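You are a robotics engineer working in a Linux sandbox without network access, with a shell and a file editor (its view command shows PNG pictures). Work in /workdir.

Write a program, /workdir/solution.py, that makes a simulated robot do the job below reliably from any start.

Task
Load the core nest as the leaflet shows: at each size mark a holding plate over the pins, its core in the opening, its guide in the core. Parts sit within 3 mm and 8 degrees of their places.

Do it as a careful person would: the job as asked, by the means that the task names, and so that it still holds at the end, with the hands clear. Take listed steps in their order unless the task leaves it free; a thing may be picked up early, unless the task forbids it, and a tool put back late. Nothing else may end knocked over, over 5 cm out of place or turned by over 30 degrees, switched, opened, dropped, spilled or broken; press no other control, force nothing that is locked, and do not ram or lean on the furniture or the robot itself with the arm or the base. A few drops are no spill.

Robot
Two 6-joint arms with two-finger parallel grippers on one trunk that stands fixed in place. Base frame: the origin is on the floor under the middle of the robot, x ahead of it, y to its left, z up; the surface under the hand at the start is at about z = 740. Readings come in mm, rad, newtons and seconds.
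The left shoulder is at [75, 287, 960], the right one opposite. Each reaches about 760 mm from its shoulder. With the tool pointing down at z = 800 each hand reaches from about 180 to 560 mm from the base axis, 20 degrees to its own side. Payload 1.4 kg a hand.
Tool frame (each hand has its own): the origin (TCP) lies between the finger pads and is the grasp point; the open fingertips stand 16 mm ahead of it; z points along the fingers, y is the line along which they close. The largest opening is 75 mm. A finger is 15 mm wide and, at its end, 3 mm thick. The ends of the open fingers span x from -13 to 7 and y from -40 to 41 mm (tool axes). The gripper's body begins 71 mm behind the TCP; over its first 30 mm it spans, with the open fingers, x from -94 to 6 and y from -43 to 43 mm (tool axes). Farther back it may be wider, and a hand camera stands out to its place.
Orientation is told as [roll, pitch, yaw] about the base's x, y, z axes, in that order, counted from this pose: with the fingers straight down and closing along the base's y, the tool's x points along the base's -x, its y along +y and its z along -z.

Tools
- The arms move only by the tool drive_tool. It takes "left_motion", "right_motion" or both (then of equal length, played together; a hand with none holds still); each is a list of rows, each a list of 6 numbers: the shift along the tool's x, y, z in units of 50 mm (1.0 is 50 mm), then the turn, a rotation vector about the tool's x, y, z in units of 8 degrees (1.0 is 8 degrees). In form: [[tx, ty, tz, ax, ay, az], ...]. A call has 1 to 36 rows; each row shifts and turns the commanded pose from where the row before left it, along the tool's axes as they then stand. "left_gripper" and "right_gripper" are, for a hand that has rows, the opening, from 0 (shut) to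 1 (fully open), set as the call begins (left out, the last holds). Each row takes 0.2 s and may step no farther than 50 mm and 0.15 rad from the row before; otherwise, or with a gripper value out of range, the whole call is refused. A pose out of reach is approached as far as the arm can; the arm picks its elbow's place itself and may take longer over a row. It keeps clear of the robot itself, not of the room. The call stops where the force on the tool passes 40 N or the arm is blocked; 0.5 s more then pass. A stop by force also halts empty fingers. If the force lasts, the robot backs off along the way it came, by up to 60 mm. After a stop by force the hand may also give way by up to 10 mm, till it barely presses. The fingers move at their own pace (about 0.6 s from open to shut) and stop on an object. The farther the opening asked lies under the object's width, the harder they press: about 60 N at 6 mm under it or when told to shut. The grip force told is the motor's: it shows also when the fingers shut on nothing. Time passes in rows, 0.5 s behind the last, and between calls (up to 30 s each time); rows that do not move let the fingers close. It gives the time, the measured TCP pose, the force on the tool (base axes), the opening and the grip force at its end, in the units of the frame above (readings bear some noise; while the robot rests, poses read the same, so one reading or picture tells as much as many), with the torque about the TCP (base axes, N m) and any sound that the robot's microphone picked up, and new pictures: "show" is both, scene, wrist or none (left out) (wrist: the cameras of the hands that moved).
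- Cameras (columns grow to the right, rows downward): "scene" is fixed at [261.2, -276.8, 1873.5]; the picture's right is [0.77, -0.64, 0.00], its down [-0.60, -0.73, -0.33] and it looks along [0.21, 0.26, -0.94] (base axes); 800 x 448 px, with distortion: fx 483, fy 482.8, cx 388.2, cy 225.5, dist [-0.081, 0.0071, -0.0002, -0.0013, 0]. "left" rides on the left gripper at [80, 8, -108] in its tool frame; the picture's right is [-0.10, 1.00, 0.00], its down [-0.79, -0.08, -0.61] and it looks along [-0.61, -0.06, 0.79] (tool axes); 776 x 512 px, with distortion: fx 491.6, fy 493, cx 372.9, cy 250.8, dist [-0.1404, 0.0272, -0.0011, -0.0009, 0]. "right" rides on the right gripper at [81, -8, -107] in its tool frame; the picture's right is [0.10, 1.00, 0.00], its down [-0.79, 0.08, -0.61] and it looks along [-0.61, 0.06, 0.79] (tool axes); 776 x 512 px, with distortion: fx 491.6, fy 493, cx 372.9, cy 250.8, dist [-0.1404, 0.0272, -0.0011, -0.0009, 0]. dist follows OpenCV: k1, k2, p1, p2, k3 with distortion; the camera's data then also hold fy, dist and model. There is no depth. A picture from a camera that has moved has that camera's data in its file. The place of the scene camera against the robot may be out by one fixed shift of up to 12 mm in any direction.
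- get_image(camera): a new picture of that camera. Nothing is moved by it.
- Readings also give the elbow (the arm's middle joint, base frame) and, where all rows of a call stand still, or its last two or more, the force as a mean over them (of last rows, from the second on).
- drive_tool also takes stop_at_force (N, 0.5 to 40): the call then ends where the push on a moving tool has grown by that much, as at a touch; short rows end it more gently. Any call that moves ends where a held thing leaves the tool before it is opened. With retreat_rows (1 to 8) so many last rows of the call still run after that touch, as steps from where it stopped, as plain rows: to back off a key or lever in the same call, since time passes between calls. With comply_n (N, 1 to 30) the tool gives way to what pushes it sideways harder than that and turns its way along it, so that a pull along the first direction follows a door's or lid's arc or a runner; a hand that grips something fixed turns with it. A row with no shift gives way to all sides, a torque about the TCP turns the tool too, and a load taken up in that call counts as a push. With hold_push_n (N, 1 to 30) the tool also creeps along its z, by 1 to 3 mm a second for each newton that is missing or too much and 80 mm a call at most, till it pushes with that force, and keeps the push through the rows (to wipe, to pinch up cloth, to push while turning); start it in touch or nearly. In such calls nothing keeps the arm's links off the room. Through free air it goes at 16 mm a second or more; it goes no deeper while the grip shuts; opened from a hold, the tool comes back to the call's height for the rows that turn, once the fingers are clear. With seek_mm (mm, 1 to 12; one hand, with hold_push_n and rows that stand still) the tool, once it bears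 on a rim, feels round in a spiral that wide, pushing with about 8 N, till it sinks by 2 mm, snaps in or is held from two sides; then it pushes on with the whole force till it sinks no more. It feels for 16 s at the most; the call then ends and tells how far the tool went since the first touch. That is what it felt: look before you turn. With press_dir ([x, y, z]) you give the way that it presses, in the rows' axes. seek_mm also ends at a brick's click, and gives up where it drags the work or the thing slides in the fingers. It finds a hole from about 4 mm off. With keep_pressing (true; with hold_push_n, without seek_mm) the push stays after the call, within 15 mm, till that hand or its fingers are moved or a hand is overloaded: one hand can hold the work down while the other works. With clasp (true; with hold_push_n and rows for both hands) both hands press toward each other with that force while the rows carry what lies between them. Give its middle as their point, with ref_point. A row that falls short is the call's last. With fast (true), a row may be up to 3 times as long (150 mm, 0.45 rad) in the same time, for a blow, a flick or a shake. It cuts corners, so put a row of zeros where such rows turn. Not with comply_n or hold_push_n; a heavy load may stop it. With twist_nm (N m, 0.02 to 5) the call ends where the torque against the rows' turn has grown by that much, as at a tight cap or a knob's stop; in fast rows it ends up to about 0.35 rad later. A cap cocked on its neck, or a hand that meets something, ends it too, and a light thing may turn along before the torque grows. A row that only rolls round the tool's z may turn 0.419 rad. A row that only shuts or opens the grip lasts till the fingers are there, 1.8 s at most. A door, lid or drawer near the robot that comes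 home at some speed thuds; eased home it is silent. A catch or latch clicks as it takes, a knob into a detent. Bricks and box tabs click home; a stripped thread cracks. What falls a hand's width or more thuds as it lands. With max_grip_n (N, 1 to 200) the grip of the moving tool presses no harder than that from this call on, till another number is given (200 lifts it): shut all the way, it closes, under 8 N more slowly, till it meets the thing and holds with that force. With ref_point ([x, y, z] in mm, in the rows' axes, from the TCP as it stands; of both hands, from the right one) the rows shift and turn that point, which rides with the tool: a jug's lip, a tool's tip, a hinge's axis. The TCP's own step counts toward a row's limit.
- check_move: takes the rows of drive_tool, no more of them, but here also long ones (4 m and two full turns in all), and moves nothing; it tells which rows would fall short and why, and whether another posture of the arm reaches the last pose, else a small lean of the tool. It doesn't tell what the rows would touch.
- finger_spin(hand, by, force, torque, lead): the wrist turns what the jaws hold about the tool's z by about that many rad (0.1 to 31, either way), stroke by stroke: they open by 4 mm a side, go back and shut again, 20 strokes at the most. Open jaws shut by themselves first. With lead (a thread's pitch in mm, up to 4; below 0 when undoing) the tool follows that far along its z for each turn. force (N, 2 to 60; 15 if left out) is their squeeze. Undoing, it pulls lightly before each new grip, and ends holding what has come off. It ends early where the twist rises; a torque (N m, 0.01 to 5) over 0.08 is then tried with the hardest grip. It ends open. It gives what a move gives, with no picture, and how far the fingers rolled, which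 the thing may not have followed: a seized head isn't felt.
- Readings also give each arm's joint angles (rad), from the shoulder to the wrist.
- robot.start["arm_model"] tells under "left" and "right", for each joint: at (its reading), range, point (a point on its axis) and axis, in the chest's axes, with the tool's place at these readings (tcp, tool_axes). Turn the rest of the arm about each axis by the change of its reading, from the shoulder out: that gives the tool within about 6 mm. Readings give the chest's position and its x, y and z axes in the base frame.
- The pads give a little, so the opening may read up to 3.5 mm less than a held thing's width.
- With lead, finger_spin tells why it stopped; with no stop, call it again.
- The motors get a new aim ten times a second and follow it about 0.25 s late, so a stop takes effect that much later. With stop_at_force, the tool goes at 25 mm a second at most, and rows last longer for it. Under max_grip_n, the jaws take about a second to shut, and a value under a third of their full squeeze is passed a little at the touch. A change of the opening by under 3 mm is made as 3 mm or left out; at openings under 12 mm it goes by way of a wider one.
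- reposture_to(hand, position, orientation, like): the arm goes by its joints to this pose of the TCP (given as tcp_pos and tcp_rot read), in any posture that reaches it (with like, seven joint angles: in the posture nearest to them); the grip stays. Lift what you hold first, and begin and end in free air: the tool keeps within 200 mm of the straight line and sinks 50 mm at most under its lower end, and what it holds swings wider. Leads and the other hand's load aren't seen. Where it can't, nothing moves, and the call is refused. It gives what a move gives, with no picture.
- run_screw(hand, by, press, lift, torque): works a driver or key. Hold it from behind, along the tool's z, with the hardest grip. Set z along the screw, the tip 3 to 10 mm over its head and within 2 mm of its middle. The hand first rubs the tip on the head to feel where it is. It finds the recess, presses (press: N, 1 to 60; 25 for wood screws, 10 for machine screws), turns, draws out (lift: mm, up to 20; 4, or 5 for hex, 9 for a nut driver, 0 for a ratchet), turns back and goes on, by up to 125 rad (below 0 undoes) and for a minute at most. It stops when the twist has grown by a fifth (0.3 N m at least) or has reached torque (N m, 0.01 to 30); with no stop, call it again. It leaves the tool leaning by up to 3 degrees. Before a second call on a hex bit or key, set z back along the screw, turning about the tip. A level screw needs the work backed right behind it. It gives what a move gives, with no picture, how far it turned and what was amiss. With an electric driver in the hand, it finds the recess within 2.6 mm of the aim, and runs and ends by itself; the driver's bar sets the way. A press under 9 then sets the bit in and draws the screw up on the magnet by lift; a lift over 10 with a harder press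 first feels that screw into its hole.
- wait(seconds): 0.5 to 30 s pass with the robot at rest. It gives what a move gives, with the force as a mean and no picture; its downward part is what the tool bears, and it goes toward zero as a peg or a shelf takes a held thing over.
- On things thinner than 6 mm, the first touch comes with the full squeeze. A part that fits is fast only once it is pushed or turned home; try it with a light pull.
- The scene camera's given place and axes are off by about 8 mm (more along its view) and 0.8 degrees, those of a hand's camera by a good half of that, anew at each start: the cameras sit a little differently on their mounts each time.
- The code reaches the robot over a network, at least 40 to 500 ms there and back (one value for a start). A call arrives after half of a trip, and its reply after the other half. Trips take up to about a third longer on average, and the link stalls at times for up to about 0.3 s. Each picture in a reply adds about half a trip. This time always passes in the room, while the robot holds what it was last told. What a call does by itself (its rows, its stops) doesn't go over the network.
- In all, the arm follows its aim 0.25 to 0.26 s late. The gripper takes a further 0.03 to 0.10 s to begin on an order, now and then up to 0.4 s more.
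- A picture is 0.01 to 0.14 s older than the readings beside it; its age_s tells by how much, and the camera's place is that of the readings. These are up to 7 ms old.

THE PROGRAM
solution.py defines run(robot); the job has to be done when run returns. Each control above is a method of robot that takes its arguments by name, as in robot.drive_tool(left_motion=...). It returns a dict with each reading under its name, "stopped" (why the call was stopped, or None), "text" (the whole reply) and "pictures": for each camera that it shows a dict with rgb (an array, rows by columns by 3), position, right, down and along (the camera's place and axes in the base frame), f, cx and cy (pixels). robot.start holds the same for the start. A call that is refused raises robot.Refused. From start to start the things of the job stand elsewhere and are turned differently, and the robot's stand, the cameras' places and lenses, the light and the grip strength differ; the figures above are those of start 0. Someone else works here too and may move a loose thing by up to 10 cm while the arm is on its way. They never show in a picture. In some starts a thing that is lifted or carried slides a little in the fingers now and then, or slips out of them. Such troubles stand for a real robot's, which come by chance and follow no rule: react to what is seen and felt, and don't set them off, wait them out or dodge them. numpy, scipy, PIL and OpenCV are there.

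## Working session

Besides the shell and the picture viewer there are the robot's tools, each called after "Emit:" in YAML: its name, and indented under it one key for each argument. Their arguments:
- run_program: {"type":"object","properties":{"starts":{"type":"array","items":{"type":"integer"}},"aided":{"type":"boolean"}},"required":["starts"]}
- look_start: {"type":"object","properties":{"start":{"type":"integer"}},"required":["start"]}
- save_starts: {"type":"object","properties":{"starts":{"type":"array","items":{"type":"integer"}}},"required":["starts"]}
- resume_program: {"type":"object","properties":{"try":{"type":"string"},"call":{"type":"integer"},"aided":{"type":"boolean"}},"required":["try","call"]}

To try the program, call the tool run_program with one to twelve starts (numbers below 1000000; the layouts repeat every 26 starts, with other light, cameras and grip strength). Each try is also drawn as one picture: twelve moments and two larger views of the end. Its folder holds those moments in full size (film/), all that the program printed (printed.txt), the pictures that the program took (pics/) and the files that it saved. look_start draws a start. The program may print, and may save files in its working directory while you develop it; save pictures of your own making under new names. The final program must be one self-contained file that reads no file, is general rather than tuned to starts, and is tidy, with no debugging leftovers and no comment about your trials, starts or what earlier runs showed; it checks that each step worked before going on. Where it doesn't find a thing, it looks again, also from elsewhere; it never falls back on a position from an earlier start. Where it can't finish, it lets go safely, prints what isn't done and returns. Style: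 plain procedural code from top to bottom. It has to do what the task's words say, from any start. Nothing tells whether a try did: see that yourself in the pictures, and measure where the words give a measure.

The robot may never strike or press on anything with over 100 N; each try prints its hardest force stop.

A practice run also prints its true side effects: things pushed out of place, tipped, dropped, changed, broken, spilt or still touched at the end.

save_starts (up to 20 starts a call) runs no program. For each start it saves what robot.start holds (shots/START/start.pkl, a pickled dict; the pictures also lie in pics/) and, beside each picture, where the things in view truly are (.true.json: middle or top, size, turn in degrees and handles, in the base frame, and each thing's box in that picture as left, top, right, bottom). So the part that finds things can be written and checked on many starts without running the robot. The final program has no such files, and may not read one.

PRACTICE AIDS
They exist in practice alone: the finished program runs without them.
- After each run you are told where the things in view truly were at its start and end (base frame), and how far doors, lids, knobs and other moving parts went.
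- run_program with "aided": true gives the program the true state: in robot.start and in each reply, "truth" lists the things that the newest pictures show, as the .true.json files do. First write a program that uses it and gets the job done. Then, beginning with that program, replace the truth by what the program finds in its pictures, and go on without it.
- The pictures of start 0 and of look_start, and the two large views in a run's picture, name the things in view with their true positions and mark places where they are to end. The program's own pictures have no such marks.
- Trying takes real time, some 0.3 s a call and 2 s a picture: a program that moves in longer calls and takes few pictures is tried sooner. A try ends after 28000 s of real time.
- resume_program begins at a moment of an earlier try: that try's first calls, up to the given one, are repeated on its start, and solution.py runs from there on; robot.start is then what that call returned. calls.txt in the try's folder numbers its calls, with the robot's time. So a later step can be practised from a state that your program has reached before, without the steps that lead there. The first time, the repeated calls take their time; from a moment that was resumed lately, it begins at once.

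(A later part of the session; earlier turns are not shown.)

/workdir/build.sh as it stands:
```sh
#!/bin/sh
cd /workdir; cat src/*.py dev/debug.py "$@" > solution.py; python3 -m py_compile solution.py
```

```bash
cd /workdir; grep -h calibrated runs/027_*/notes.txt | cut -c1-90; for s in 157 164 169 174; do echo == $s; grep -B4 -A6 "NOT LOWERED" runs/027_start$s/notes.txt | cut -c1-330; done
```

```text
[34 59s] calibrated left 6 worst 3.0 rms [0.5 0.5 0.9] errors [ 1.1 -9.7  5. ] [ 2.3  0.1 
[53 99s] calibrated right 6 worst 2.3 rms [0.5 0.6 0.3] errors [-8.9 -7.3 -0.6] [ 3.1  0. 
[33 68s] calibrated left 6 worst 2.4 rms [0.6 0.5 0.8] errors [9.9 2.5 1. ] [-1.8 -0.   0.
[53 117s] calibrated right 6 worst 1.8 rms [0.4 0.5 0.4] errors [-1.   1.5  1.8] [-1.9  0.
[31 57s] calibrated left 6 worst 2.5 rms [0.4 0.4 0.9] errors [-16.6 -10.8   2.4] [ 2.6  0
[51 100s] calibrated right 6 worst 3.2 rms [0.8 0.7 1. ] errors [ 5.7 -2.1  3.2] [ 1.4  0.
[32 61s] calibrated left 6 worst 3.8 rms [1.  0.9 0.7] errors [-2.3  0.8  0.4] [-1.5 -0.1 
[52 105s] calibrated right 6 worst 2.7 rms [0.9 0.6 0.9] errors [-22.    4.2  -0.1] [-1.9 
[33 67s] calibrated left 6 worst 2.5 rms [0.6 0.3 0.8] errors [ 8.6 12.5  2.4] [-2.2  0.2 
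[52 112s] calibrated right 6 worst 2.1 rms [0.8 0.8 0.6] errors [ 1.2 13.9  3.7] [-2.8  0.
[32 63s] calibrated left 6 worst 2.9 rms [0.8 0.6 0.8] errors [  0.9 -16.2   1.1] [ 1.2 -0
[52 107s] calibrated right 6 worst 2.0 rms [0.7 0.4 0.5] errors [ -0.4 -10.6   1.1] [ 1.1 
[31 55s] calibrated left 6 worst 2.3 rms [0.4 0.5 0.8] errors [  0.6 -10.3   1.5] [ 1.3  0
[50 95s] calibrated right 6 worst 1.9 rms [0.8 0.5 0.5] errors [ 4.2 -8.6  2.5] [ 0.5  0.2
[39 81s] calibrated left 6 worst 1.8 rms [0.7 0.4 0.8] errors [12.6  8.4  0.2] [-2.3 -0.2 
[59 117s] calibrated right 6 worst 4.7 rms [1.3 1.1 0.5] errors [ 0.6 15.8  1.7] [-3.2  0.
[35 64s] calibrated left 6 worst 3.2 rms [0.4 0.6 1. ] errors [-7.7 60.3  5.5] [-3.8  0.5 
[68 124s] calibrated right 6 worst 2.3 rms [0.6 0.5 0.4] errors [-5.4 53.6  2.2] [-4.5 -0.
[31 61s] calibrated left 6 worst 2.6 rms [0.6 0.3 0.9] errors [11.2 52.8  3.4] [-3.5  0.1 
[51 103s] calibrated right 6 worst 2.9 rms [0.9 0.9 0.2] errors [34.  54.5  2.6] [-4.9  0.
[32 59s] calibrated left 6 worst 1.9 rms [0.6 0.5 0.6] errors [-25.5  13.    2.2] [-0.7  0
[52 102s] calibrated right 6 worst 2.2 rms [0.7 0.6 0.6] errors [-6.8 27.9  6.9] [-2.   0.
[33 65s] calibrated left 6 worst 3.1 rms [0.4 0.3 1.1] errors [ 1.5 -6.2  0.6] [ 2.1  0.2 
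[52 110s] calibrated right 6 worst 2.2 rms [0.6 0.5 0.3] errors [-7.7 -4.5 -0.2] [ 2.8 -0.
== 157
[104 183s] SEATED ('plate', 0) [0.4 0.1 0.7] tilt 0.5 q 0.89/124 q 0.96/84
[104 183s] PLAN ('plate', 1) ('left', 20, True, array([500.8, -14. ])) 0.1s
[111 196s] waited 2
[117 204s]   picked 26.0 [0.2 1.  0.2] [-0.2  0.2  0.1] q 0.94/134
[144 234s] NOT LOWERED 20 q 0.71/133 q 0.88/114 base [-0.7 -0.6 -0.6] end [-0.4  0.1 13.4] F [-2.8, 3.3, 3.5]
[144 234s]      path -0.2,-0.2,10 1.2,-0.6,8 -0.2,-0.9,4 -1.3,-0.3,0 -0.8,-0.3,-1 -0.7,-0.2,-1 -0.7,-0.1,-1 -0.4,0.1,-1 -0.3,0.4,-1 0.1,0.8,-1 -0.4,0.2,-1 -0.3,0.1,-1 -0.3,0.5,-2 -0.3,0.5,-2 -0.8,-0.2,-2 -0.5,0.1,-2 -0.5,0.1,-1 -0.1,0.6,-2 -0.2,0.2,-2 -0.4,0.1,-2
[152 243s] waited 2
[164 255s]   lowered 11 q 0.71/133 q 0.86/115 base [ 0.   0.6 -0.3] end [-0.9  0.9  0.8] F [-1.8, 1.7, -1.6]
[164 255s]      path 0.6,-0.2,11 -0.7,0.2,5 -0.2,-0.2,5 0.2,0.1,4 0.2,-0.0,0 -0.2,-0.3,-0 -0.3,-0.3,-1 -0.2,-0.2,-1 0.0,-0.2,-1 -1.2,-0.2,-2 -0.9,0.9,-14
[171 264s] waited 2
[171 264s] SEATED ('plate', 1) [-0.2 -0.8  1.2] tilt 0.2 q 0.82/142 q 0.80/164
== 164
[104 171s] waited 2
[104 171s] SEATED ('plate', 0) [0.3 0.1 0.8] tilt 0.2 q 0.87/126 q 0.98/91
[104 171s] PLAN ('plate', 1) ('left', 20, True, array([504.2, -26.8])) 0.1s
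[116 189s]   picked 25.9 [ 0.  -0.3  0.1] [-0.3  0.4 -0.2] q 0.92/138
[143 216s] NOT LOWERED 20 q 0.69/138 q 0.88/126 base [-0.5 -1.   0.8] end [-0.4 -0.  12.7] F [-0.5, 1.7, 2.9]
[143 216s]      path 0.4,0.0,7 0.8,-0.4,6 0.3,-0.3,4 -0.2,0.1,1 -0.0,-0.2,-1 -0.1,-0.2,-1 -0.3,-0.1,-2 -0.4,-0.6,-1 -0.4,-0.5,-2 -0.1,-0.2,-2 -0.2,-0.5,-2 -0.2,0.0,-2 -0.2,0.0,-2 -0.3,-0.2,-2 -0.4,-0.2,-2 -0.1,0.1,-2 -0.1,0.1,-2 -0.2,0.1,-2 -0.3,0.2,-2 -0.4,-0.0,-2
[156 230s]   lowered 6 q 0.70/138 q 0.84/128 base [-0.1 -1.   0.9] end [-1.3 -0.2  1.7] F [2.6, -0.3, 2.6]
[156 230s]      path -0.0,1.8,5 -0.6,0.4,2 -0.2,1.3,-1 -1.2,0.4,-4 -1.3,0.7,-8 -1.3,-0.2,-13
[162 238s] SEATED ('plate', 1) [-0.1 -0.7  1.4] tilt 0.1 q 0.82/142 q 0.83/185
[162 238s] PLAN ('plate', 2) ('left', 0, False, array([329.2, -30.2])) 2.3s
[175 259s]   picked 22.1 [ 0.  -0.4  0.5] [0.4 0.1 0. ] q 0.96/131
== 169
[117 194s]      path 0.4,0.7,10 0.5,-0.2,9 0.8,0.5,8 0.4,0.8,6 1.4,-0.0,6 0.5,0.3,3 0.7,-0.3,2 -0.0,0.4,0 0.3,0.5,-1 -0.0,1.1,-3 -0.4,-0.0,-5 0.4,1.5,-13 0.6,1.8,-13
[123 202s] SEATED ('plate', 0) [0.5 0.  0.6] tilt 0.3 q 0.88/126 q 0.98/91
[123 202s] PLAN ('plate', 1) ('left', 16, True, array([505.5,  37.8])) 0.1s
[135 219s]   picked 26.1 [0.  0.8 0.5] [ 0.1  0.1 -0.3] q 0.93/131
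[163 248s] NOT LOWERED 20 q 0.71/131 q 0.87/119 base [-0.7 -2.7  0.5] end [-0.7  0.3 12.3] F [-6.6, 4.9, 3.5]
[163 248s]      path -0.0,0.9,9 1.5,-0.2,7 -0.7,0.2,2 -0.6,0.2,2 0.3,0.6,0 -0.6,-0.1,0 -0.3,0.3,-0 0.3,0.9,-1 -0.7,0.9,-2 -0.7,0.7,-2 -0.6,1.1,-2 -0.6,0.9,-3 -0.6,1.0,-3 -0.9,0.3,-3 -1.0,0.3,-3 -0.9,0.4,-2 -1.0,0.4,-3 -0.9,0.5,-3 -0.8,0.3,-3 -0.7,0.3,-3
[193 276s] NOT LOWERED 20 q 0.72/131 q 0.82/122 base [ 0.3 -1.2  0.3] end [-0.6  0.5 12.4] F [-6.3, 3.9, 3.2]
[193 276s]      path 2.1,-0.5,11 -1.2,1.6,4 -1.6,1.4,2 -0.0,0.8,-0 -0.5,0.7,-1 -0.7,0.7,-1 -0.6,0.8,-2 -0.6,0.6,-2 -0.9,0.3,-2 -0.9,0.4,-2 -0.8,0.4,-2 -1.0,-0.0,-2 -1.1,-0.0,-2 -1.1,-0.0,-2 -0.2,0.5,-2 -0.6,0.2,-2 -0.6,-0.1,-3 -0.6,-0.1,-2 -0.4,0.4,-3 -0.6,0.5,-3
[197 281s] waited 2
[208 294s]   lowered 7 q 0.71/131 q 0.89/109 base [-1.  -2.3  0.3] end [-1.2  0.5  0.5] F [3.1, -1.4, 4.8]
[208 294s]      path -3.2,3.0,6 -2.9,1.4,3 -1.8,0.8,-0 -1.0,0.2,-2 -1.0,-0.1,-6 -1.4,0.2,-13 -1.2,0.5,-14
[214 302s] SEATED ('plate', 1) [-0.2 -0.7  1.6] tilt 0.2 q 0.86/144 q 0.82/174
[214 302s] PLAN ('plate', 2) ('left', 0, False, array([327.,   2.])) 2.5s
== 174
[125 217s] PLAN ('plate', 1) ('left', 24, True, array([564.5,  39.9])) 0.1s
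[139 241s] waited 2
[139 241s]   picked 26.0 [-0.1  1.   0.2] [-0.4  0.3 -0.3] q 0.96/135
[146 253s] waited 2
[167 273s] NOT LOWERED 20 q 0.71/135 q 0.79/110 base [-0.5 -0.7  1.6] end [-0.4  0.1 11.8] F [-7.6, 4.2, 2.6]
[167 273s]      path 0.3,-0.5,11 0.5,-0.8,9 -0.2,-0.1,4 0.7,-0.5,4 0.4,0.9,1 -0.7,0.0,-2 -0.6,0.1,-2 -0.6,0.1,-2 -0.6,0.2,-2 -0.5,0.5,-3 -0.5,0.4,-3 -0.6,0.1,-3 -0.7,-0.1,-3 -0.7,-0.1,-3 -0.5,0.1,-3 -0.4,0.1,-3 -0.4,0.1,-3 -0.5,0.1,-3 -0.4,0.0,-3 -0.4,0.1,-3
[194 299s] NOT LOWERED 20 q 0.70/135 q 0.79/130 base [-0.2  0.5  1.2] end [-0.1  0.4 12.5] F [-7.1, 3.4, 2.7]
[194 299s]      path -0.8,-0.2,8 -0.4,-0.3,6 0.7,-0.3,5 -0.5,0.2,2 -0.2,-0.3,-1 -0.2,-0.2,-1 -0.2,-0.2,-1 -0.3,-0.4,-2 -0.2,-0.2,-2 -0.4,-0.3,-2 -0.3,-0.1,-2 -0.5,-0.1,-3 -0.4,-0.1,-2 -0.4,-0.1,-2 -0.5,-0.1,-2 -0.2,0.4,-2 -0.1,0.4,-3 -0.1,0.4,-3 -0.1,0.4,-3 -0.1,0.4,-3
[219 327s]   lowered 15 q 0.70/135 q 0.79/131 base [-0.2  1.2  0.3] end [-0.2  0.2  1.4] F [-0.2, -1.3, 0.2]
[219 327s]      path 0.1,1.1,10 0.5,0.3,11 1.5,-1.5,11 0.5,-0.6,8 -0.5,0.4,3 -0.7,-1.2,3 1.2,-0.2,3 0.3,-1.0,0 0.7,0.1,0 -0.3,0.4,-2 -0.4,0.2,-3 -0.1,0.3,-5 0.1,0.4,-5 -0.3,0.1,-5 -0.2,0.2,-14
[225 335s] SEATED ('plate', 1) [ 0.1 -0.6  1.2] tilt 0.0 q 0.88/142 q 0.82/168
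[225 335s] PLAN ('plate', 2) ('left', 28, False, array([383.1, -48. ])) 2.8s
[232 349s] waited 2
```

```bash
cd /workdir && cat src/f_plan.py && cp -r src old/src_027 && cat src/*.py > solution.py && cp solution.py old/sol_027.py && wc -l solution.py && grep -nE "open\(|pickle|import |print\(|truth|start [0-9]" solution.py; awk 'length>100' solution.py | wc -l; python3 -m pyflakes solution.py 2>&1 | head; python3 -c "
import runpy; m=runpy.run_path('solution.py'); print(m['run'])"
```

```text
# ---------------------------------------------------------------- planning a transfer

TIP_LEVEL = {"plate": 1.5, "core": 15.5, "guide": 26.5}  # the fingertips over a part's underside
EASY_LEAN = 21 * DEG  # beyond it the camera sees a seat too flatly
DRAG_LENGTH = 80.0
LYING = {"plate": 0.0, "core": 90 * DEG, "guide": 79 * DEG}  # a part's tilt when on its side


def leans(least, most):
    return sorted(np.arange(least, most + 1e-6, 4 * DEG), key=abs)


def ways_round(name, T):
    """The poses in which a part looks as it does at T. A core on its side has no top."""
    count, ways = TURNS[name[0]], [T]
    if name[0] == "core" and is_toppled(T):
        ways.append(T @ pose(DOWN, (0, 0, HEIGHT["core"])))
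    return [turned(way, 2 * np.pi * turn / count) for way in ways for turn in range(count)]


def grasps(name, lean):
    """The tool's poses, in a part's frame, for taking it: a plate by a wall, others centrally."""
    height = TIP_LEVEL[name[0]] + 7 * np.cos(lean) + 6.5 * abs(np.sin(lean))
    ways = [(0, 0)]
    if name[0] == "plate":
        middle = PLATE_RADIUS - grip_width(name) / 2
        ways = grid((90 * DEG, 0), (middle, -middle))
    return [flat((0, 0, height), yaw) @ pose(tool_axes(0, lean), (0, aside, 0)) @ shift(z=-9)
            for yaw, aside in ways]


def has_room(job, name, T, grasp):
    """Whether the open gripper is clear of all else as it takes a part that lies at T."""
    points = gripper_points(grip_width(name) + 12)
    margins = 0.1 * (TIP[2] - points[:, 2])
    points = apply(T @ grasp, points)
    points[:, 2] -= margins
    floor = apply(T, part_points(name))[:, 2].min()
    return points[:, 2].min() > floor + 0.5 and clearance(job, points, [name]) > 1.0


def easiest(job, arm, name, places, grasp):
    """Of these (cost, place) pairs and the ways round, the easiest for an arm with this grasp."""
    options = [(cost + strain(arm, T @ grasp), T)
               for cost, place in places for T in ways_round(name, place)]
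    for cost, T in sorted(options, key=lambda option: option[0]):
        if np.isinf(cost):
            break
        cost += strain(arm, lifted(T @ grasp, 35))
        if np.isfinite(cost) and has_room(job, name, T, grasp):
            return cost, T
    return np.inf, None


def plan_transfer(job, name, source, places, leans):
    """The first of these leans with which a grasp takes a part from its source to a place."""
    for lean in leans:
        plans = []
        for arm in job.arms:
            for grasp in grasps(name, lean):
                cost, start = easiest(job, arm, name, [(0, source)], grasp)
                if np.isfinite(cost):
                    more, end = easiest(job, arm, name, places, grasp)
                    plans.append(SimpleNamespace(arm=arm, grasp=grasp, start=start, end=end,
                                                 lean=lean, cost=cost + more, seating=False))
        best = min(plans, key=lambda plan: plan.cost, default=None)
        if best and np.isfinite(best.cost):
            return best
    return None


def free_spots(job, name, tilt=0.0):
    """Places on the table before the nest where a part can be set down for a new grasp."""
    points, slant = part_points(name), twist([0, tilt, 0, 0, 0, 0])
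    z = -NEST_HEIGHT - apply(slant, points)[:, 2].min()
    yaws = range(0, 360, 45) if tilt else range(0, 360 // TURNS[name[0]], 30)
    spots = [job.things[NEST] @ flat((x, y, z), yaw * DEG) @ slant
             for x, y, yaw in grid(range(-200, 201, 50), (-140, -175), yaws)]
    return [spot for spot in spots if clearance(job, apply(spot, points), [name]) > 18]


def choose_transfer(job, name, most_lean):
    """A plan that takes a part to its seat, or else to a spot from where that is easy."""
    source, seat = settled(job.things[name]), [(0, seat_of(job, name))]
    best = plan_transfer(job, name, seat[0][1], seat, leans(0, 52 * DEG))
    if best is None:
        return None
    plan = plan_transfer(job, name, source, seat, leans(0, max(EASY_LEAN, best.lean + 4 * DEG)))
    if plan:
        plan.seating = True
        return plan
    onward = [(plan_transfer(job, name, spot, seat, leans(0, best.lean + 4 * DEG)), spot)
              for spot in free_spots(job, name)]
    spots = [(plan.cost / 2 + 5 * plan.lean, spot) for plan, spot in onward if plan]
    return plan_transfer(job, name, source, spots,
                         leans(0 if is_level(source) else -48 * DEG, most_lean))


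def plan_laying(job, name):
    """A plan that moves a toppled part, still on its side, to where it can be stood up."""
    onward = [(plan_transfer(job, name, spot, [(0, spot)], [-40 * DEG]), spot)
              for spot in free_spots(job, name, LYING[name[0]])]
    spots = [(plan.cost / 2, spot) for plan, spot in onward if plan]
    return plan_transfer(job, name, job.things[name], spots, leans(32 * DEG, 88 * DEG)[::-1])


def plan_drag(job, name):
    """A way to draw a far core nearer, with the shut fingertips lying on their side in its bore."""
    source = upright(job.things[name])
    arm = min(job.arms, key=lambda arm: np.linalg.norm(source[:3, 3] - arm.points[0]))
    bearing = np.arctan2(*(source[:3, 3] - arm.points[0])[1::-1])
    tip = source[:3, 3] + (0, 0, HEIGHT["core"] - 6)
    for lean, swerve, roll in grid(range(30, 67, 3), (0, 15, -15, 30, -30), (90, -90)) * DEG:
        axes = tool_axes(bearing + swerve, lean) @ rot([0, 0, roll])
        hook = pose(axes, tip - axes @ TIP)
        if not np.isfinite(strain(arm, hook) + strain(arm, lifted(hook, 35))):
            continue
        for turn in np.array([0, 15, -15, 30, -30, 45, -45]) * DEG:
            way = rot([0, 0, bearing + turn]) @ (-DRAG_LENGTH, 0, 0)
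            points = np.vstack([apply(hook, SHUT_GRIPPER), apply(source, part_points(name))])
            swept = np.vstack([points + share * way for share in np.linspace(0.1, 1.1, 8)])
            if (abs(turn - swerve) < 20 * DEG and clearance(job, swept, [name]) > 8
                    and np.isfinite(strain(arm, shift(*way) @ hook))):
                return SimpleNamespace(arm=arm, hook=inv(source) @ hook, way=way)
    return None
1578 solution.py
7:from types import SimpleNamespace
9:import cv2
10:import numpy as np
11:from scipy.optimize import least_squares
12:from scipy.spatial.transform import Rotation
1578:            print(f"Not done: the {SIZES[size]} {kind} is not seated.")
0
python3.13: No module named pyflakes
<function run at 0x7fb15c19d620>
```

Emit:
run_program:
  starts: [186,187,191,192,193,195,196,198,199,202,203,206]

```text
start 186: the program ran to its end; ended at 997 s after 495 calls; force stops 0; side effects: none; picture: runs/028_start186/film.png
truly, at the start (base frame, mm): small bore holding plate middle [464.0, 283.0, 773.0], turned -78.0 degrees; small square core middle [457.0, -515.0, 753.0], turned -63.0 degrees; small bore guide middle [463.0, -441.0, 762.0], turned -138.0 degrees; medium bore holding plate middle [469.0, 435.0, 773.0], turned -104.0 degrees; medium square core middle [578.0, -291.0, 753.0], turned -116.0 degrees; medium bore guide middle [393.0, -273.0, 762.0], turned -115.0 degrees; large bore holding plate middle [587.0, 355.0, 773.0], turned -47.0 degrees; large square core middle [608.0, -416.0, 753.0], turned -60.0 degrees; large bore guide middle [475.0, -342.0, 762.0], turned -53.0 degrees; coil keeper middle [505.0, -665.0, 749.0], turned -90.0 degrees; blue coil middle [505.0, -765.0, 750.0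], turned 16.0 degrees
truly, at the end (base frame, mm): small bore holding plate middle [503.0, 100.0, 787.0], turned -90.0 degrees; small square core middle [503.0, 100.0, 795.0], turned 90.0 degrees; small bore guide middle [503.0, 101.0, 810.0], turned -132.0 degrees; medium bore holding plate middle [502.0, -26.0, 787.0], turned -90.0 degrees; medium square core middle [502.0, -25.0, 795.0], turned -90.0 degrees; medium bore guide middle [502.0, -26.0, 810.0], turned -85.0 degrees; large bore holding plate middle [502.0, -151.0, 787.0], turned -90.0 degrees; large square core middle [502.0, -151.0, 795.0], turned 0.0 degrees; large bore guide middle [502.0, -151.0, 810.0], turned -93.0 degrees; coil keeper middle [505.0, -665.0, 749.0], turned -90.0 degrees

start 187: the program ran to its end; ended at 928 s after 539 calls; force stops 0; side effects: none; picture: runs/028_start187/film.png
truly, at the start (base frame, mm): small bore holding plate middle [464.0, 283.0, 773.0], turned -78.0 degrees; small square core middle [417.0, -545.0, 753.0], turned 69.0 degrees; small bore guide middle [530.0, -315.0, 762.0], turned -97.0 degrees; medium bore holding plate middle [502.0, 434.0, 773.0], turned -131.0 degrees; medium square core middle [643.0, -312.0, 753.0], turned 39.0 degrees; medium bore guide middle [301.0, -183.0, 762.0], turned -60.0 degrees; large bore holding plate middle [571.0, 337.0, 773.0], turned -68.0 degrees; large square core middle [553.0, -430.0, 753.0], turned -97.0 degrees; large bore guide middle [436.0, -318.0, 762.0], turned 39.0 degrees; coil keeper middle [505.0, -665.0, 749.0], turned -90.0 degrees
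truly, at the end (base frame, mm): small bore holding plate middle [502.0, 99.0, 787.0], turned -90.0 degrees; small square core middle [503.0, 100.0, 795.0], turned 90.0 degrees; small bore guide middle [503.0, 100.0, 810.0], turned 94.0 degrees; medium bore holding plate middle [502.0, -25.0, 787.0], turned 90.0 degrees; medium square core middle [502.0, -26.0, 795.0], turned 0.0 degrees; medium bore guide middle [502.0, -26.0, 810.0], turned -80.0 degrees; large bore holding plate middle [502.0, -150.0, 787.0], turned -90.0 degrees; large square core middle [503.0, -150.0, 795.0], turned -90.0 degrees; large bore guide middle [503.0, -149.0, 810.0], turned 154.0 degrees; coil keeper middle [505.0, -665.0, 749.0], turned -90.0 degrees; blue coil middle [505.0, -765.0, 750.0], turned 16.0 degrees; red coil middle [605.0, -670.0, 750.0], turned 16.0 degrees; yellow coil middle [595.0, -750.0, 750.0], turned 39.0 degrees

start 191: the program ran to its end; ended at 1116 s after 629 calls; force stops 0; side effects: none; picture: runs/028_start191/film.png
truly, at the start (base frame, mm): small bore holding plate middle [464.0, 283.0, 773.0], turned -78.0 degrees; small square core middle [566.0, -475.0, 753.0], turned -4.0 degrees; small bore guide middle [443.0, -377.0, 762.0], turned -145.0 degrees; medium bore holding plate middle [511.0, 443.0, 773.0], turned -112.0 degrees; medium square core middle [564.0, -291.0, 753.0], turned 120.0 degrees; medium bore guide middle [383.0, -354.0, 762.0], turned -160.0 degrees; large bore holding plate middle [580.0, 357.0, 773.0], turned -67.0 degrees; large square core middle [724.0, -343.0, 753.0], turned -39.0 degrees; large bore guide middle [615.0, -398.0, 762.0], turned -36.0 degrees; coil keeper middle [505.0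, -665.0, 749.0], turned -90.0 degrees; blue coil middle [505.0, -765.0, 750.0], turned 16.0 degrees
truly, at the end (base frame, mm): small bore holding plate middle [502.0, 99.0, 787.0], turned -90.0 degrees; small square core middle [503.0, 99.0, 795.0], turned 0.0 degrees; small bore guide middle [503.0, 99.0, 810.0], turned -25.0 degrees; medium bore holding plate middle [502.0, -25.0, 787.0], turned 90.0 degrees; medium square core middle [502.0, -25.0, 795.0], turned 90.0 degrees; medium bore guide middle [502.0, -25.0, 810.0], turned -116.0 degrees; large bore holding plate middle [502.0, -150.0, 787.0], turned -90.0 degrees; large square core middle [503.0, -151.0, 795.0], turned 90.0 degrees; large bore guide middle [503.0, -150.0, 810.0], turned 82.0 degrees; coil keeper middle [505.0, -665.0, 749.0], turned -90.0 degrees; blue coil middle [505.0, -765.0, 750.0], turned 16.0 degrees; red coil middle [605.0, -670.0, 750.0], turned 16.0 degrees

start 192: the program ran to its end; ended at 941 s after 567 calls; force stops 0; side effects: none; picture: runs/028_start192/film.png
truly, at the start (base frame, mm): small bore holding plate middle [431.0, 342.0, 773.0], turned -92.0 degrees; small square core middle [442.0, -341.0, 753.0], turned -1.0 degrees; small bore guide middle [333.0, -417.0, 762.0], turned -25.0 degrees; medium bore holding plate middle [461.0, 524.0, 773.0], turned -124.0 degrees; medium square core middle [564.0, -240.0, 753.0], turned -130.0 degrees; medium bore guide middle [456.0, -226.0, 762.0], turned 172.0 degrees; large bore holding plate middle [606.0, 471.0, 773.0], turned -58.0 degrees; large square core middle [665.0, -256.0, 753.0], turned 171.0 degrees; large bore guide middle [339.0, -246.0, 762.0], turned 162.0 degrees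; coil keeper middle [505.0, -565.0, 749.0], turned -90.0 degrees; blue coil middle [505.0, -665.0, 750.0], turned 16.0 degrees; red coil middle [605.0, -570.0, 750.0], turned 16.0 degrees; red coil middle [490.0, -750.0, 750.0], turned -30.0 degrees
truly, at the end (base frame, mm): small bore holding plate middle [502.0, 199.0, 787.0], turned -90.0 degrees; small square core middle [503.0, 200.0, 795.0], turned 0.0 degrees; small bore guide middle [503.0, 200.0, 810.0], turned 93.0 degrees; medium bore holding plate middle [502.0, 74.0, 787.0], turned 90.0 degrees; medium square core middle [502.0, 75.0, 795.0], turned 0.0 degrees; medium bore guide middle [502.0, 75.0, 810.0], turned -100.0 degrees; large bore holding plate middle [502.0, -50.0, 787.0], turned -90.0 degrees; large square core middle [503.0, -50.0, 795.0], turned 180.0 degrees; large bore guide middle [503.0, -50.0, 810.0], turned -64.0 degrees; coil keeper middle [505.0, -565.0, 749.0], turned -90.0 degrees; blue coil middle [505.0, -665.0, 750.0], turned 16.0 degrees; red coil middle [605.0, -570.0, 750.0], turned 16.0 degrees

start 193: the program ran to its end; ended at 930 s after 564 calls; force stops 0; side effects: none; picture: runs/028_start193/film.png
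truly, at the start (base frame, mm): small bore holding plate middle [464.0, 183.0, 773.0], turned -78.0 degrees; small square core middle [501.0, -567.0, 753.0], turned 22.0 degrees; small bore guide middle [282.0, -603.0, 762.0], turned -118.0 degrees; medium bore holding plate middle [485.0, 325.0, 773.0], turned -97.0 degrees; medium square core middle [622.0, -447.0, 753.0], turned 7.0 degrees; medium bore guide middle [526.0, -396.0, 762.0], turned -54.0 degrees; large bore holding plate middle [581.0, 259.0, 773.0], turned -79.0 degrees; large square core middle [739.0, -476.0, 753.0], turned -56.0 degrees; large bore guide middle [324.0, -474.0, 762.0], turned 165.0 degrees
truly, at the end (base frame, mm): small bore holding plate middle [502.0, 0.0, 787.0], turned -90.0 degrees; small square core middle [502.0, 0.0, 795.0], turned 90.0 degrees; small bore guide middle [502.0, 0.0, 810.0], turned -31.0 degrees; medium bore holding plate middle [502.0, -125.0, 787.0], turned 90.0 degrees; medium square core middle [502.0, -126.0, 795.0], turned 90.0 degrees; medium bore guide middle [502.0, -125.0, 810.0], turned -9.0 degrees; large bore holding plate middle [502.0, -251.0, 787.0], turned -90.0 degrees; large square core middle [502.0, -251.0, 795.0], turned 90.0 degrees; large bore guide middle [502.0, -250.0, 810.0], turned -74.0 degrees; coil keeper middle [505.0, -765.0, 749.0], turned -90.0 degrees; blue coil middle [505.0, -865.0, 750.0], turned 16.0 degrees; red coil middle [605.0, -770.0, 750.0], turned 16.0 degrees

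start 195: the program ran to its end; ended at 849 s after 539 calls; force stops 0; side effects: none; picture: runs/028_start195/film.png
truly, at the start (base frame, mm): small bore holding plate middle [464.0, 333.0, 773.0], turned -78.0 degrees; small square core middle [536.0, -427.0, 753.0], turned 76.0 degrees; small bore guide middle [461.0, -348.0, 762.0], turned -175.0 degrees; medium bore holding plate middle [497.0, 475.0, 773.0], turned -101.0 degrees; medium square core middle [541.0, -240.0, 753.0], turned -93.0 degrees; medium bore guide middle [421.0, -242.0, 762.0], turned -126.0 degrees; large bore holding plate middle [569.0, 381.0, 773.0], turned -64.0 degrees; large square core middle [642.0, -257.0, 753.0], turned 130.0 degrees; large bore guide middle [337.0, -201.0, 762.0], turned 104.0 degrees; coil keeper middle [505.0, -615.0, 749.0], turned -90.0 degrees; blue coil middle [505.0, -715.0, 750.0], turned 16.0 degrees; red coil middle [605.0, -620.0, 750.0], turned 16.0 degrees
truly, at the end (base frame, mm): small bore holding plate middle [502.0, 150.0, 787.0], turned -90.0 degrees; small square core middle [502.0, 150.0, 795.0], turned -91.0 degrees; small bore guide middle [502.0, 151.0, 810.0], turned -63.0 degrees; medium bore holding plate middle [502.0, 25.0, 787.0], turned -90.0 degrees; medium square core middle [502.0, 25.0, 795.0], turned -90.0 degrees; medium bore guide middle [502.0, 25.0, 810.0], turned -102.0 degrees; large bore holding plate middle [502.0, -100.0, 787.0], turned -90.0 degrees; large square core middle [503.0, -101.0, 795.0], turned 0.0 degrees; large bore guide middle [502.0, -100.0, 810.0], turned 10.0 degrees; coil keeper middle [505.0, -615.0, 749.0], turned -90.0 degrees; blue coil middle [505.0,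 -715.0, 750.0], turned 16.0 degrees; red coil middle [605.0, -620.0, 750.0], turned 16.0 degrees; yellow coil middle [595.0, -700.0, 750.0], turned 39.0 degrees

start 196: the program ran to its end; ended at 998 s after 586 calls; force stops 0; side effects: none; picture: runs/028_start196/film.png
truly, at the start (base frame, mm): small bore holding plate middle [481.0, 283.0, 773.0], turned -78.0 degrees; small square core middle [535.0, -479.0, 753.0], turned 111.0 degrees; small bore guide middle [558.0, -372.0, 762.0], turned -102.0 degrees; medium bore holding plate middle [484.0, 425.0, 773.0], turned -109.0 degrees; medium square core middle [573.0, -292.0, 753.0], turned -94.0 degrees; medium bore guide middle [424.0, -355.0, 762.0], turned 39.0 degrees; large bore holding plate middle [574.0, 351.0, 773.0], turned -63.0 degrees; large square core middle [630.0, -374.0, 753.0], turned 172.0 degrees; large bore guide middle [270.0, -404.0, 762.0], turned -11.0 degrees; coil keeper middle [505.0, -665.0, 749.0], turned -90.0 degrees; blue coil middle [505.0, -765.0, 750.0], turned 16.0 degrees
truly, at the end (base frame, mm): small bore holding plate middle [502.0, 99.0, 787.0], turned -90.0 degrees; small square core middle [502.0, 100.0, 795.0], turned -90.0 degrees; small bore guide middle [503.0, 100.0, 810.0], turned -75.0 degrees; medium bore holding plate middle [502.0, -25.0, 787.0], turned -90.0 degrees; medium square core middle [502.0, -25.0, 795.0], turned -90.0 degrees; medium bore guide middle [502.0, -26.0, 810.0], turned 82.0 degrees; large bore holding plate middle [502.0, -151.0, 787.0], turned 90.0 degrees; large square core middle [502.0, -151.0, 795.0], turned -90.0 degrees; large bore guide middle [502.0, -151.0, 810.0], turned -43.0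 degrees; coil keeper middle [505.0, -665.0, 749.0], turned -90.0 degrees; blue coil middle [505.0, -765.0, 750.0], turned 16.0 degrees; red coil middle [605.0, -670.0, 750.0], turned 16.0 degrees

start 198: the program ran to its end; ended at 1044 s after 555 calls; force stops 0; side effects: none; picture: runs/028_start198/film.png
truly, at the start (base frame, mm): small bore holding plate middle [464.0, 283.0, 773.0], turned -78.0 degrees; small square core middle [580.0, -414.0, 753.0], turned 11.0 degrees; small bore guide middle [507.0, -510.0, 762.0], turned 150.0 degrees; medium bore holding plate middle [476.0, 430.0, 773.0], turned -128.0 degrees; medium square core middle [660.0, -353.0, 753.0], turned -81.0 degrees; medium bore guide middle [355.0, -232.0, 762.0], turned 104.0 degrees; large bore holding plate middle [595.0, 317.0, 773.0], turned -60.0 degrees; large square core middle [752.0, -405.0, 753.0], turned 116.0 degrees; large bore guide middle [554.0, -303.0, 762.0], turned 175.0 degrees; coil keeper middle [505.0, -665.0, 749.0], turned -90.0 degrees; blue coil middle [505.0, -765.0, 750.0], turned 16.0 degrees
truly, at the end (base frame, mm): small bore holding plate middle [502.0, 100.0, 787.0], turned -90.0 degrees; small square core middle [503.0, 100.0, 795.0], turned 90.0 degrees; small bore guide middle [502.0, 100.0, 810.0], turned -48.0 degrees; medium bore holding plate middle [502.0, -26.0, 787.0], turned 90.0 degrees; medium square core middle [502.0, -26.0, 795.0], turned -90.0 degrees; medium bore guide middle [502.0, -26.0, 810.0], turned -125.0 degrees; large bore holding plate middle [502.0, -150.0, 787.0], turned -90.0 degrees; large square core middle [503.0, -151.0, 795.0], turned 180.0 degrees; large bore guide middle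 [503.0, -150.0, 810.0], turned -173.0 degrees; coil keeper middle [505.0, -665.0, 749.0], turned -90.0 degrees; blue coil middle [505.0, -765.0, 750.0], turned 16.0 degrees; red coil middle [605.0, -670.0, 750.0], turned 16.0 degrees

start 199: the program ran to its end; ended at 950 s after 546 calls; force stops 0; side effects: none; picture: runs/028_start199/film.png
truly, at the start (base frame, mm): small bore holding plate middle [464.0, 283.0, 773.0], turned -78.0 degrees; small square core middle [498.0, -449.0, 753.0], turned 108.0 degrees; small bore guide middle [281.0, -469.0, 762.0], turned 62.0 degrees; medium bore holding plate middle [477.0, 431.0, 773.0], turned -100.0 degrees; medium square core middle [554.0, -303.0, 753.0], turned 108.0 degrees; medium bore guide middle [345.0, -203.0, 762.0], turned -154.0 degrees; large bore holding plate middle [580.0, 325.0, 773.0], turned -76.0 degrees; large square core middle [633.0, -362.0, 753.0], turned 2.0 degrees; large bore guide middle [566.0, -380.0, 762.0], turned -82.0 degrees; coil keeper middle [505.0, -665.0, 749.0], turned -90.0 degrees
truly, at the end (base frame, mm): small bore holding plate middle [502.0, 100.0, 787.0], turned -90.0 degrees; small square core middle [502.0, 100.0, 795.0], turned -1.0 degrees; small bore guide middle [502.0, 100.0, 810.0], turned -14.0 degrees; medium bore holding plate middle [502.0, -25.0, 787.0], turned -90.0 degrees; medium square core middle [503.0, -25.0, 795.0], turned 90.0 degrees; medium bore guide middle [503.0, -24.0, 810.0], turned -20.0 degrees; large bore holding plate middle [502.0, -150.0, 787.0], turned -90.0 degrees; large square core middle [502.0, -150.0, 795.0], turned 90.0 degrees; large bore guide middle [502.0, -150.0, 810.0],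 turned -68.0 degrees; coil keeper middle [505.0, -665.0, 749.0], turned -90.0 degrees; blue coil middle [505.0, -765.0, 750.0], turned 16.0 degrees; red coil middle [605.0, -670.0, 750.0], turned 16.0 degrees

start 202: the program ran to its end; ended at 747 s after 468 calls; force stops 0; side effects: none; picture: runs/028_start202/film.png
truly, at the start (base frame, mm): small bore holding plate middle [464.0, 283.0, 773.0], turned -78.0 degrees; small square core middle [532.0, -460.0, 753.0], turned 145.0 degrees; small bore guide middle [399.0, -428.0, 762.0], turned -127.0 degrees; medium bore holding plate middle [504.0, 420.0, 773.0], turned -111.0 degrees; medium square core middle [542.0, -271.0, 753.0], turned 103.0 degrees; medium bore guide middle [455.0, -287.0, 762.0], turned 130.0 degrees; large bore holding plate middle [582.0, 351.0, 773.0], turned -69.0 degrees; large square core middle [576.0, -368.0, 753.0], turned 32.0 degrees; large bore guide middle [332.0, -219.0, 762.0], turned 53.0 degrees; coil keeper middle [505.0, -665.0, 749.0], turned -90.0 degrees; blue coil middle [505.0, -765.0, 750.0], turned 16.0 degrees
truly, at the end (base frame, mm): small bore holding plate middle [502.0, 100.0, 787.0], turned -90.0 degrees; small square core middle [502.0, 100.0, 795.0], turned -180.0 degrees; small bore guide middle [502.0, 100.0, 810.0], turned 112.0 degrees; medium bore holding plate middle [502.0, -26.0, 787.0], turned -90.0 degrees; medium square core middle [502.0, -26.0, 795.0], turned 90.0 degrees; medium bore guide middle [502.0, -26.0, 810.0], turned 159.0 degrees; large bore holding plate middle [502.0, -150.0, 787.0], turned 90.0 degrees; large square core middle [503.0, -150.0, 795.0], turned 0.0 degrees; large bore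 guide middle [502.0, -150.0, 810.0], turned 140.0 degrees; coil keeper middle [505.0, -665.0, 749.0], turned -90.0 degrees; blue coil middle [505.0, -765.0, 750.0], turned 16.0 degrees; red coil middle [605.0, -670.0, 750.0], turned 16.0 degrees

start 203: the program ran to its end; ended at 1011 s after 607 calls; force stops 0; side effects: none; picture: runs/028_start203/film.png
truly, at the start (base frame, mm): small bore holding plate middle [464.0, 283.0, 773.0], turned -78.0 degrees; small square core middle [423.0, -486.0, 753.0], turned 29.0 degrees; small bore guide middle [410.0, -275.0, 762.0], turned 58.0 degrees; medium bore holding plate middle [456.0, 417.0, 773.0], turned -109.0 degrees; medium square core middle [551.0, -343.0, 753.0], turned -131.0 degrees; medium bore guide middle [595.0, -235.0, 762.0], turned -106.0 degrees; large bore holding plate middle [573.0, 324.0, 773.0], turned -62.0 degrees; large square core middle [759.0, -309.0, 753.0], turned 45.0 degrees; large bore guide middle [357.0, -334.0, 762.0], turned -105.0 degrees; coil keeper middle [505.0, -665.0, 749.0], turned -90.0 degrees
truly, at the end (base frame, mm): small bore holding plate middle [502.0, 100.0, 787.0], turned -90.0 degrees; small square core middle [503.0, 100.0, 795.0], turned 90.0 degrees; small bore guide middle [503.0, 100.0, 810.0], turned 163.0 degrees; medium bore holding plate middle [502.0, -26.0, 787.0], turned -90.0 degrees; medium square core middle [502.0, -26.0, 795.0], turned -90.0 degrees; medium bore guide middle [502.0, -26.0, 810.0], turned -75.0 degrees; large bore holding plate middle [502.0, -150.0, 787.0], turned -90.0 degrees; large square core middle [503.0, -151.0, 795.0], turned 0.0 degrees; large bore guide middle [502.0, -151.0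, 810.0], turned -179.0 degrees; coil keeper middle [505.0, -665.0, 749.0], turned -90.0 degrees; blue coil middle [505.0, -765.0, 750.0], turned 16.0 degrees; red coil middle [605.0, -670.0, 750.0], turned 16.0 degrees

start 206: the program ran to its end; ended at 1100 s after 547 calls; force stops 0; side effects: none; picture: runs/028_start206/film.png
truly, at the start (base frame, mm): small bore holding plate middle [464.0, 283.0, 773.0], turned -78.0 degrees; small square core middle [417.0, -450.0, 753.0], turned 47.0 degrees; small bore guide middle [418.0, -307.0, 762.0], turned 48.0 degrees; medium bore holding plate middle [507.0, 434.0, 773.0], turned -125.0 degrees; medium square core middle [484.0, -281.0, 753.0], turned -7.0 degrees; medium bore guide middle [321.0, -205.0, 762.0], turned 153.0 degrees; large bore holding plate middle [567.0, 344.0, 773.0], turned -53.0 degrees; large square core middle [682.0, -338.0, 753.0], turned -144.0 degrees; large bore guide middle [295.0, -291.0, 762.0], turned -43.0 degrees
truly, at the end (base frame, mm): small bore holding plate middle [502.0, 100.0, 787.0], turned -90.0 degrees; small square core middle [502.0, 100.0, 795.0], turned -90.0 degrees; small bore guide middle [502.0, 100.0, 810.0], turned -80.0 degrees; medium bore holding plate middle [502.0, -25.0, 787.0], turned -90.0 degrees; medium square core middle [502.0, -25.0, 795.0], turned 0.0 degrees; medium bore guide middle [502.0, -25.0, 810.0], turned -86.0 degrees; large bore holding plate middle [502.0, -151.0, 787.0], turned -90.0 degrees; large square core middle [503.0, -151.0, 795.0], turned -90.0 degrees; large bore guide middle [214.0, -295.0, 762.0], turned -46.0 degrees; coil keeper middle [505.0, -665.0, 749.0], turned -90.0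 degrees; blue coil middle [505.0, -765.0, 750.0], turned 16.0 degrees
Not done: the large guide is not seated.
```

View /workdir/runs/028_start206/film.png

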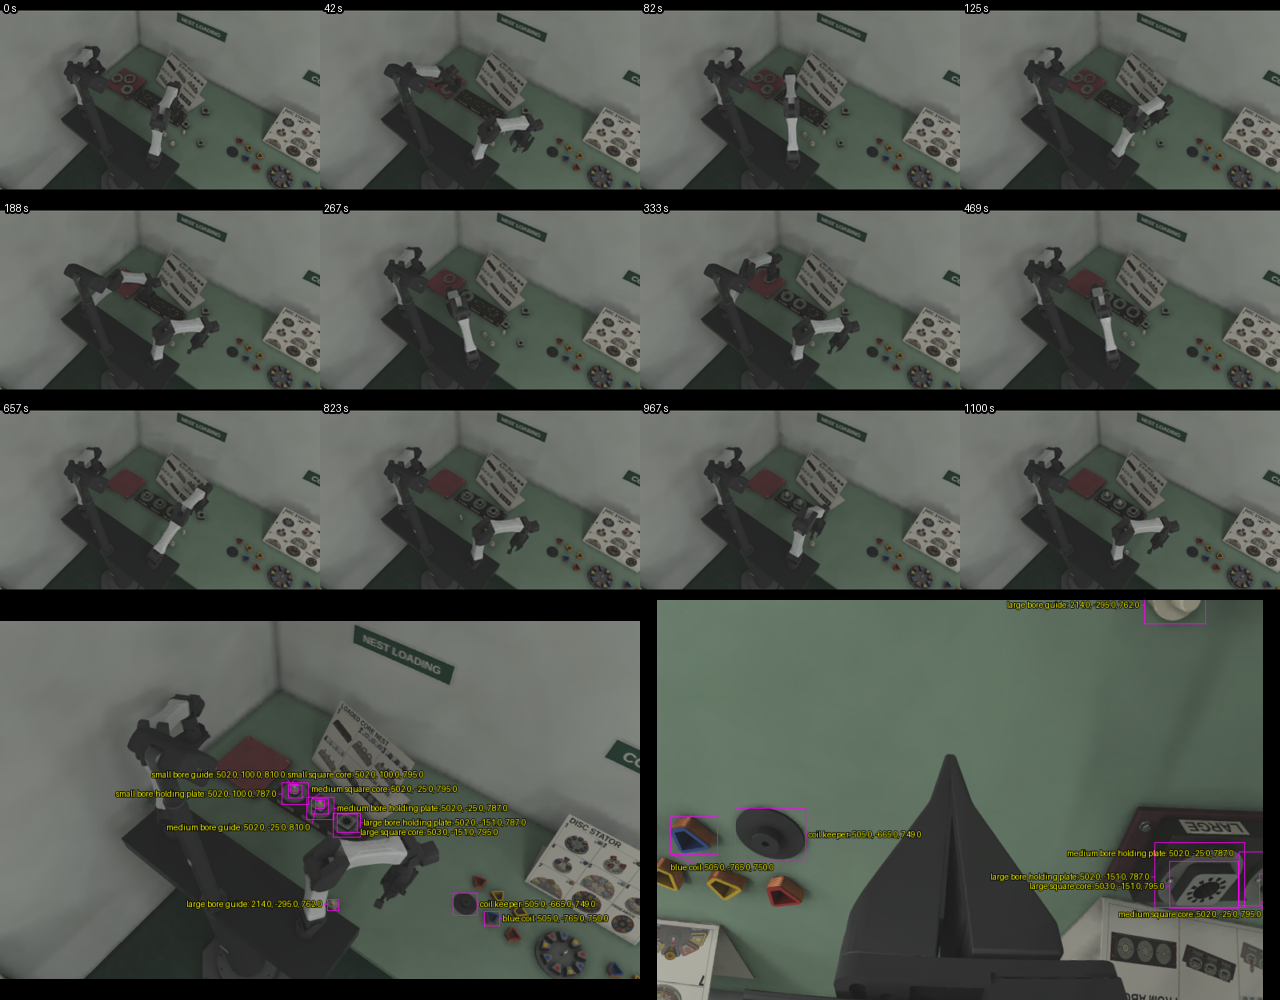

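```bash
cd /workdir; ls runs/028_start206/pics/*.png | tail -50 | xargs -n1 basename | tr '\n' ' '; tail -130 runs/028_start206/calls.txt | cut -c1-150 | tail -40; grep -c . runs/028_start206/calls.txt; grep -i "left the tool" runs/028_*/calls.txt | cut -c1-200
```

```text
357_right.png 362_right.png 374_right.png 377_right.png 380_right.png 383_right.png 391_right.png 395_right.png 402_right.png 405_right.png 408_right.png 415_right.png 419_right.png 422_right.png 437_right.png 441_right.png 445_right.png 452_right.png 456_right.png 463_right.png 468_left.png 471_left.png 478_left.png 481_left.png 484_left.png 501_left.png 505_right.png 509_right.png 516_right.png 520_right.png 525_right.png 541_right.png 546_right.png 549_right.png 552_right.png 555_right.png 558_right.png 561_right.png 564_right.png 568_right.png 571_right.png 574_right.png 577_right.png 580_right.png 583_right.png 586_right.png 589_right.png 592_right.png 597_left.png 601_right.png 508 1008.0 s get_image
509 1013.3 s drive_tool
510 1014.7 s wait
511 1015.1 s get_image
512 1018.8 s drive_tool
513 1020.2 s wait
514 1020.6 s get_image
515 1025.7 s drive_tool
516 1027.1 s wait
517 1027.6 s get_image
518 1031.3 s drive_tool
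519 1032.7 s wait
520 1033.1 s get_image
521 1038.2 s drive_tool
522 1039.7 s wait
523 1040.0 s get_image
524 1043.7 s drive_tool
525 1045.1 s wait
526 1045.5 s get_image
527 1050.5 s drive_tool
528 1051.9 s wait
529 1052.3 s get_image
530 1056.0 s drive_tool
531 1057.4 s wait
532 1057.8 s get_image
533 1062.8 s drive_tool
534 1064.1 s wait
535 1064.5 s get_image
536 1068.2 s drive_tool
537 1069.6 s wait
538 1070.0 s get_image
539 1073.9 s drive_tool
540 1078.7 s drive_tool
541 1080.0 s wait
542 1080.5 s get_image
543 1085.3 s drive_tool
544 1091.6 s drive_tool
545 1093.0 s wait
546 1093.4 s get_image
547 1099.8 s drive_tool
547
```

```bash
cd /workdir && ./build.sh && cat tmp/t4.py
```

```text
exec(open('/workdir/dev/lib.py').read())
sys.path.insert(0,'tmp'); from lay import truth
SH={11:-100,15:-100,2:-50,6:-50,7:-50,19:-50,13:50,18:50,10:100,23:100,12:200}
def world(i):
    rb=SimpleNamespace(start=pickle.load(open(f'shots/{i}/start.pkl','rb')))
    job=SimpleNamespace(arms=[make_arm(rb,h) for h in HANDS],things={NEST:flat((503+50*(i in(18,19)),-28+SH.get(i,0),780),-90*DEG)})
    for n,t in truth(i).items():
        w=n.split()
        if w[0] in SIZES: job.things[(w[-1],SIZES.index(w[0]))]=flat((*t['centre'][:2],t['foot_top_z'][0]),t['yaw']*DEG)
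    for k,sg in ((0,-1),(1,1)): job.arms[k].keep_off=np.array([270,job.things[NEST][1,3]+sg*450])
    return job
if __name__=='__main__':
  for i in (map(int,sys.argv[1:]) if sys.argv[1:] else range(26)):
    job=world(i); out=[]; t=time.time()
    for k in KINDS:
        for s in range(3):
            n=(k,s); txt=k[0]+str(s)+':'
            for step in range(7):
                p=choose_transfer(job,n,36*DEG)
                if p is None and k=='core':
                    d=plan_drag(job,n)
                    if d:
                        txt+='D%d/%d>'%(round(np.arccos(-d.hook[2,2])/DEG),round(np.arctan2(*-d.way[1::-1])/DEG)); job.things[n]=shift(*d.way*.85)@job.things[n]; continue
                p=p or choose_transfer(job,n,56*DEG)
                if p is None: txt+='NONE'; break
                txt+='%s%d'%(p.arm.hand[0],round(p.lean/DEG)); job.things[n]=p.end
                if p.seating: break
                txt+='>'
            job.things[n]=seat_of(job,n); out.append(txt)
    print(i,' '.join(out),'%.0fs'%(time.time()-t),flush=True)
```

Emit:
run_program:
  starts: [206]

```text
start 206: the program ran to its end; ended at 1087 s after 549 calls; force stops 0; side effects: none; picture: runs/029_start206/film.png
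truly, at the start (base frame, mm): small bore holding plate middle [464.0, 283.0, 773.0], turned -78.0 degrees; small square core middle [417.0, -450.0, 753.0], turned 47.0 degrees; small bore guide middle [418.0, -307.0, 762.0], turned 48.0 degrees; medium bore holding plate middle [507.0, 434.0, 773.0], turned -125.0 degrees; medium square core middle [484.0, -281.0, 753.0], turned -7.0 degrees; medium bore guide middle [321.0, -205.0, 762.0], turned 153.0 degrees; large bore holding plate middle [567.0, 344.0, 773.0], turned -53.0 degrees; large square core middle [682.0, -338.0, 753.0], turned -144.0 degrees; large bore guide middle [295.0, -291.0, 762.0], turned -43.0 degrees
truly, at the end (base frame, mm): small bore holding plate middle [502.0, 99.0, 787.0], turned -90.0 degrees; small square core middle [502.0, 99.0, 795.0], turned -90.0 degrees; small bore guide middle [502.0, 99.0, 810.0], turned 155.0 degrees; medium bore holding plate middle [502.0, -25.0, 787.0], turned -90.0 degrees; medium square core middle [503.0, -25.0, 795.0], turned 0.0 degrees; medium bore guide middle [503.0, -24.0, 810.0], turned -86.0 degrees; large bore holding plate middle [502.0, -150.0, 787.0], turned -90.0 degrees; large square core middle [503.0, -151.0, 795.0], turned -90.0 degrees; large bore guide middle [503.0, -150.0, 810.0], turned 62.0 degrees; coil keeper middle [505.0, -665.0, 749.0], turned -90.0 degrees; blue coil middle [505.0, -765.0, 750.0], turned 16.0 degrees
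[127] NOT SEEN ('plate', 1) 20 q 0.02/132
[127] PICK FAILED 40.1
[549] END cpu 32
```

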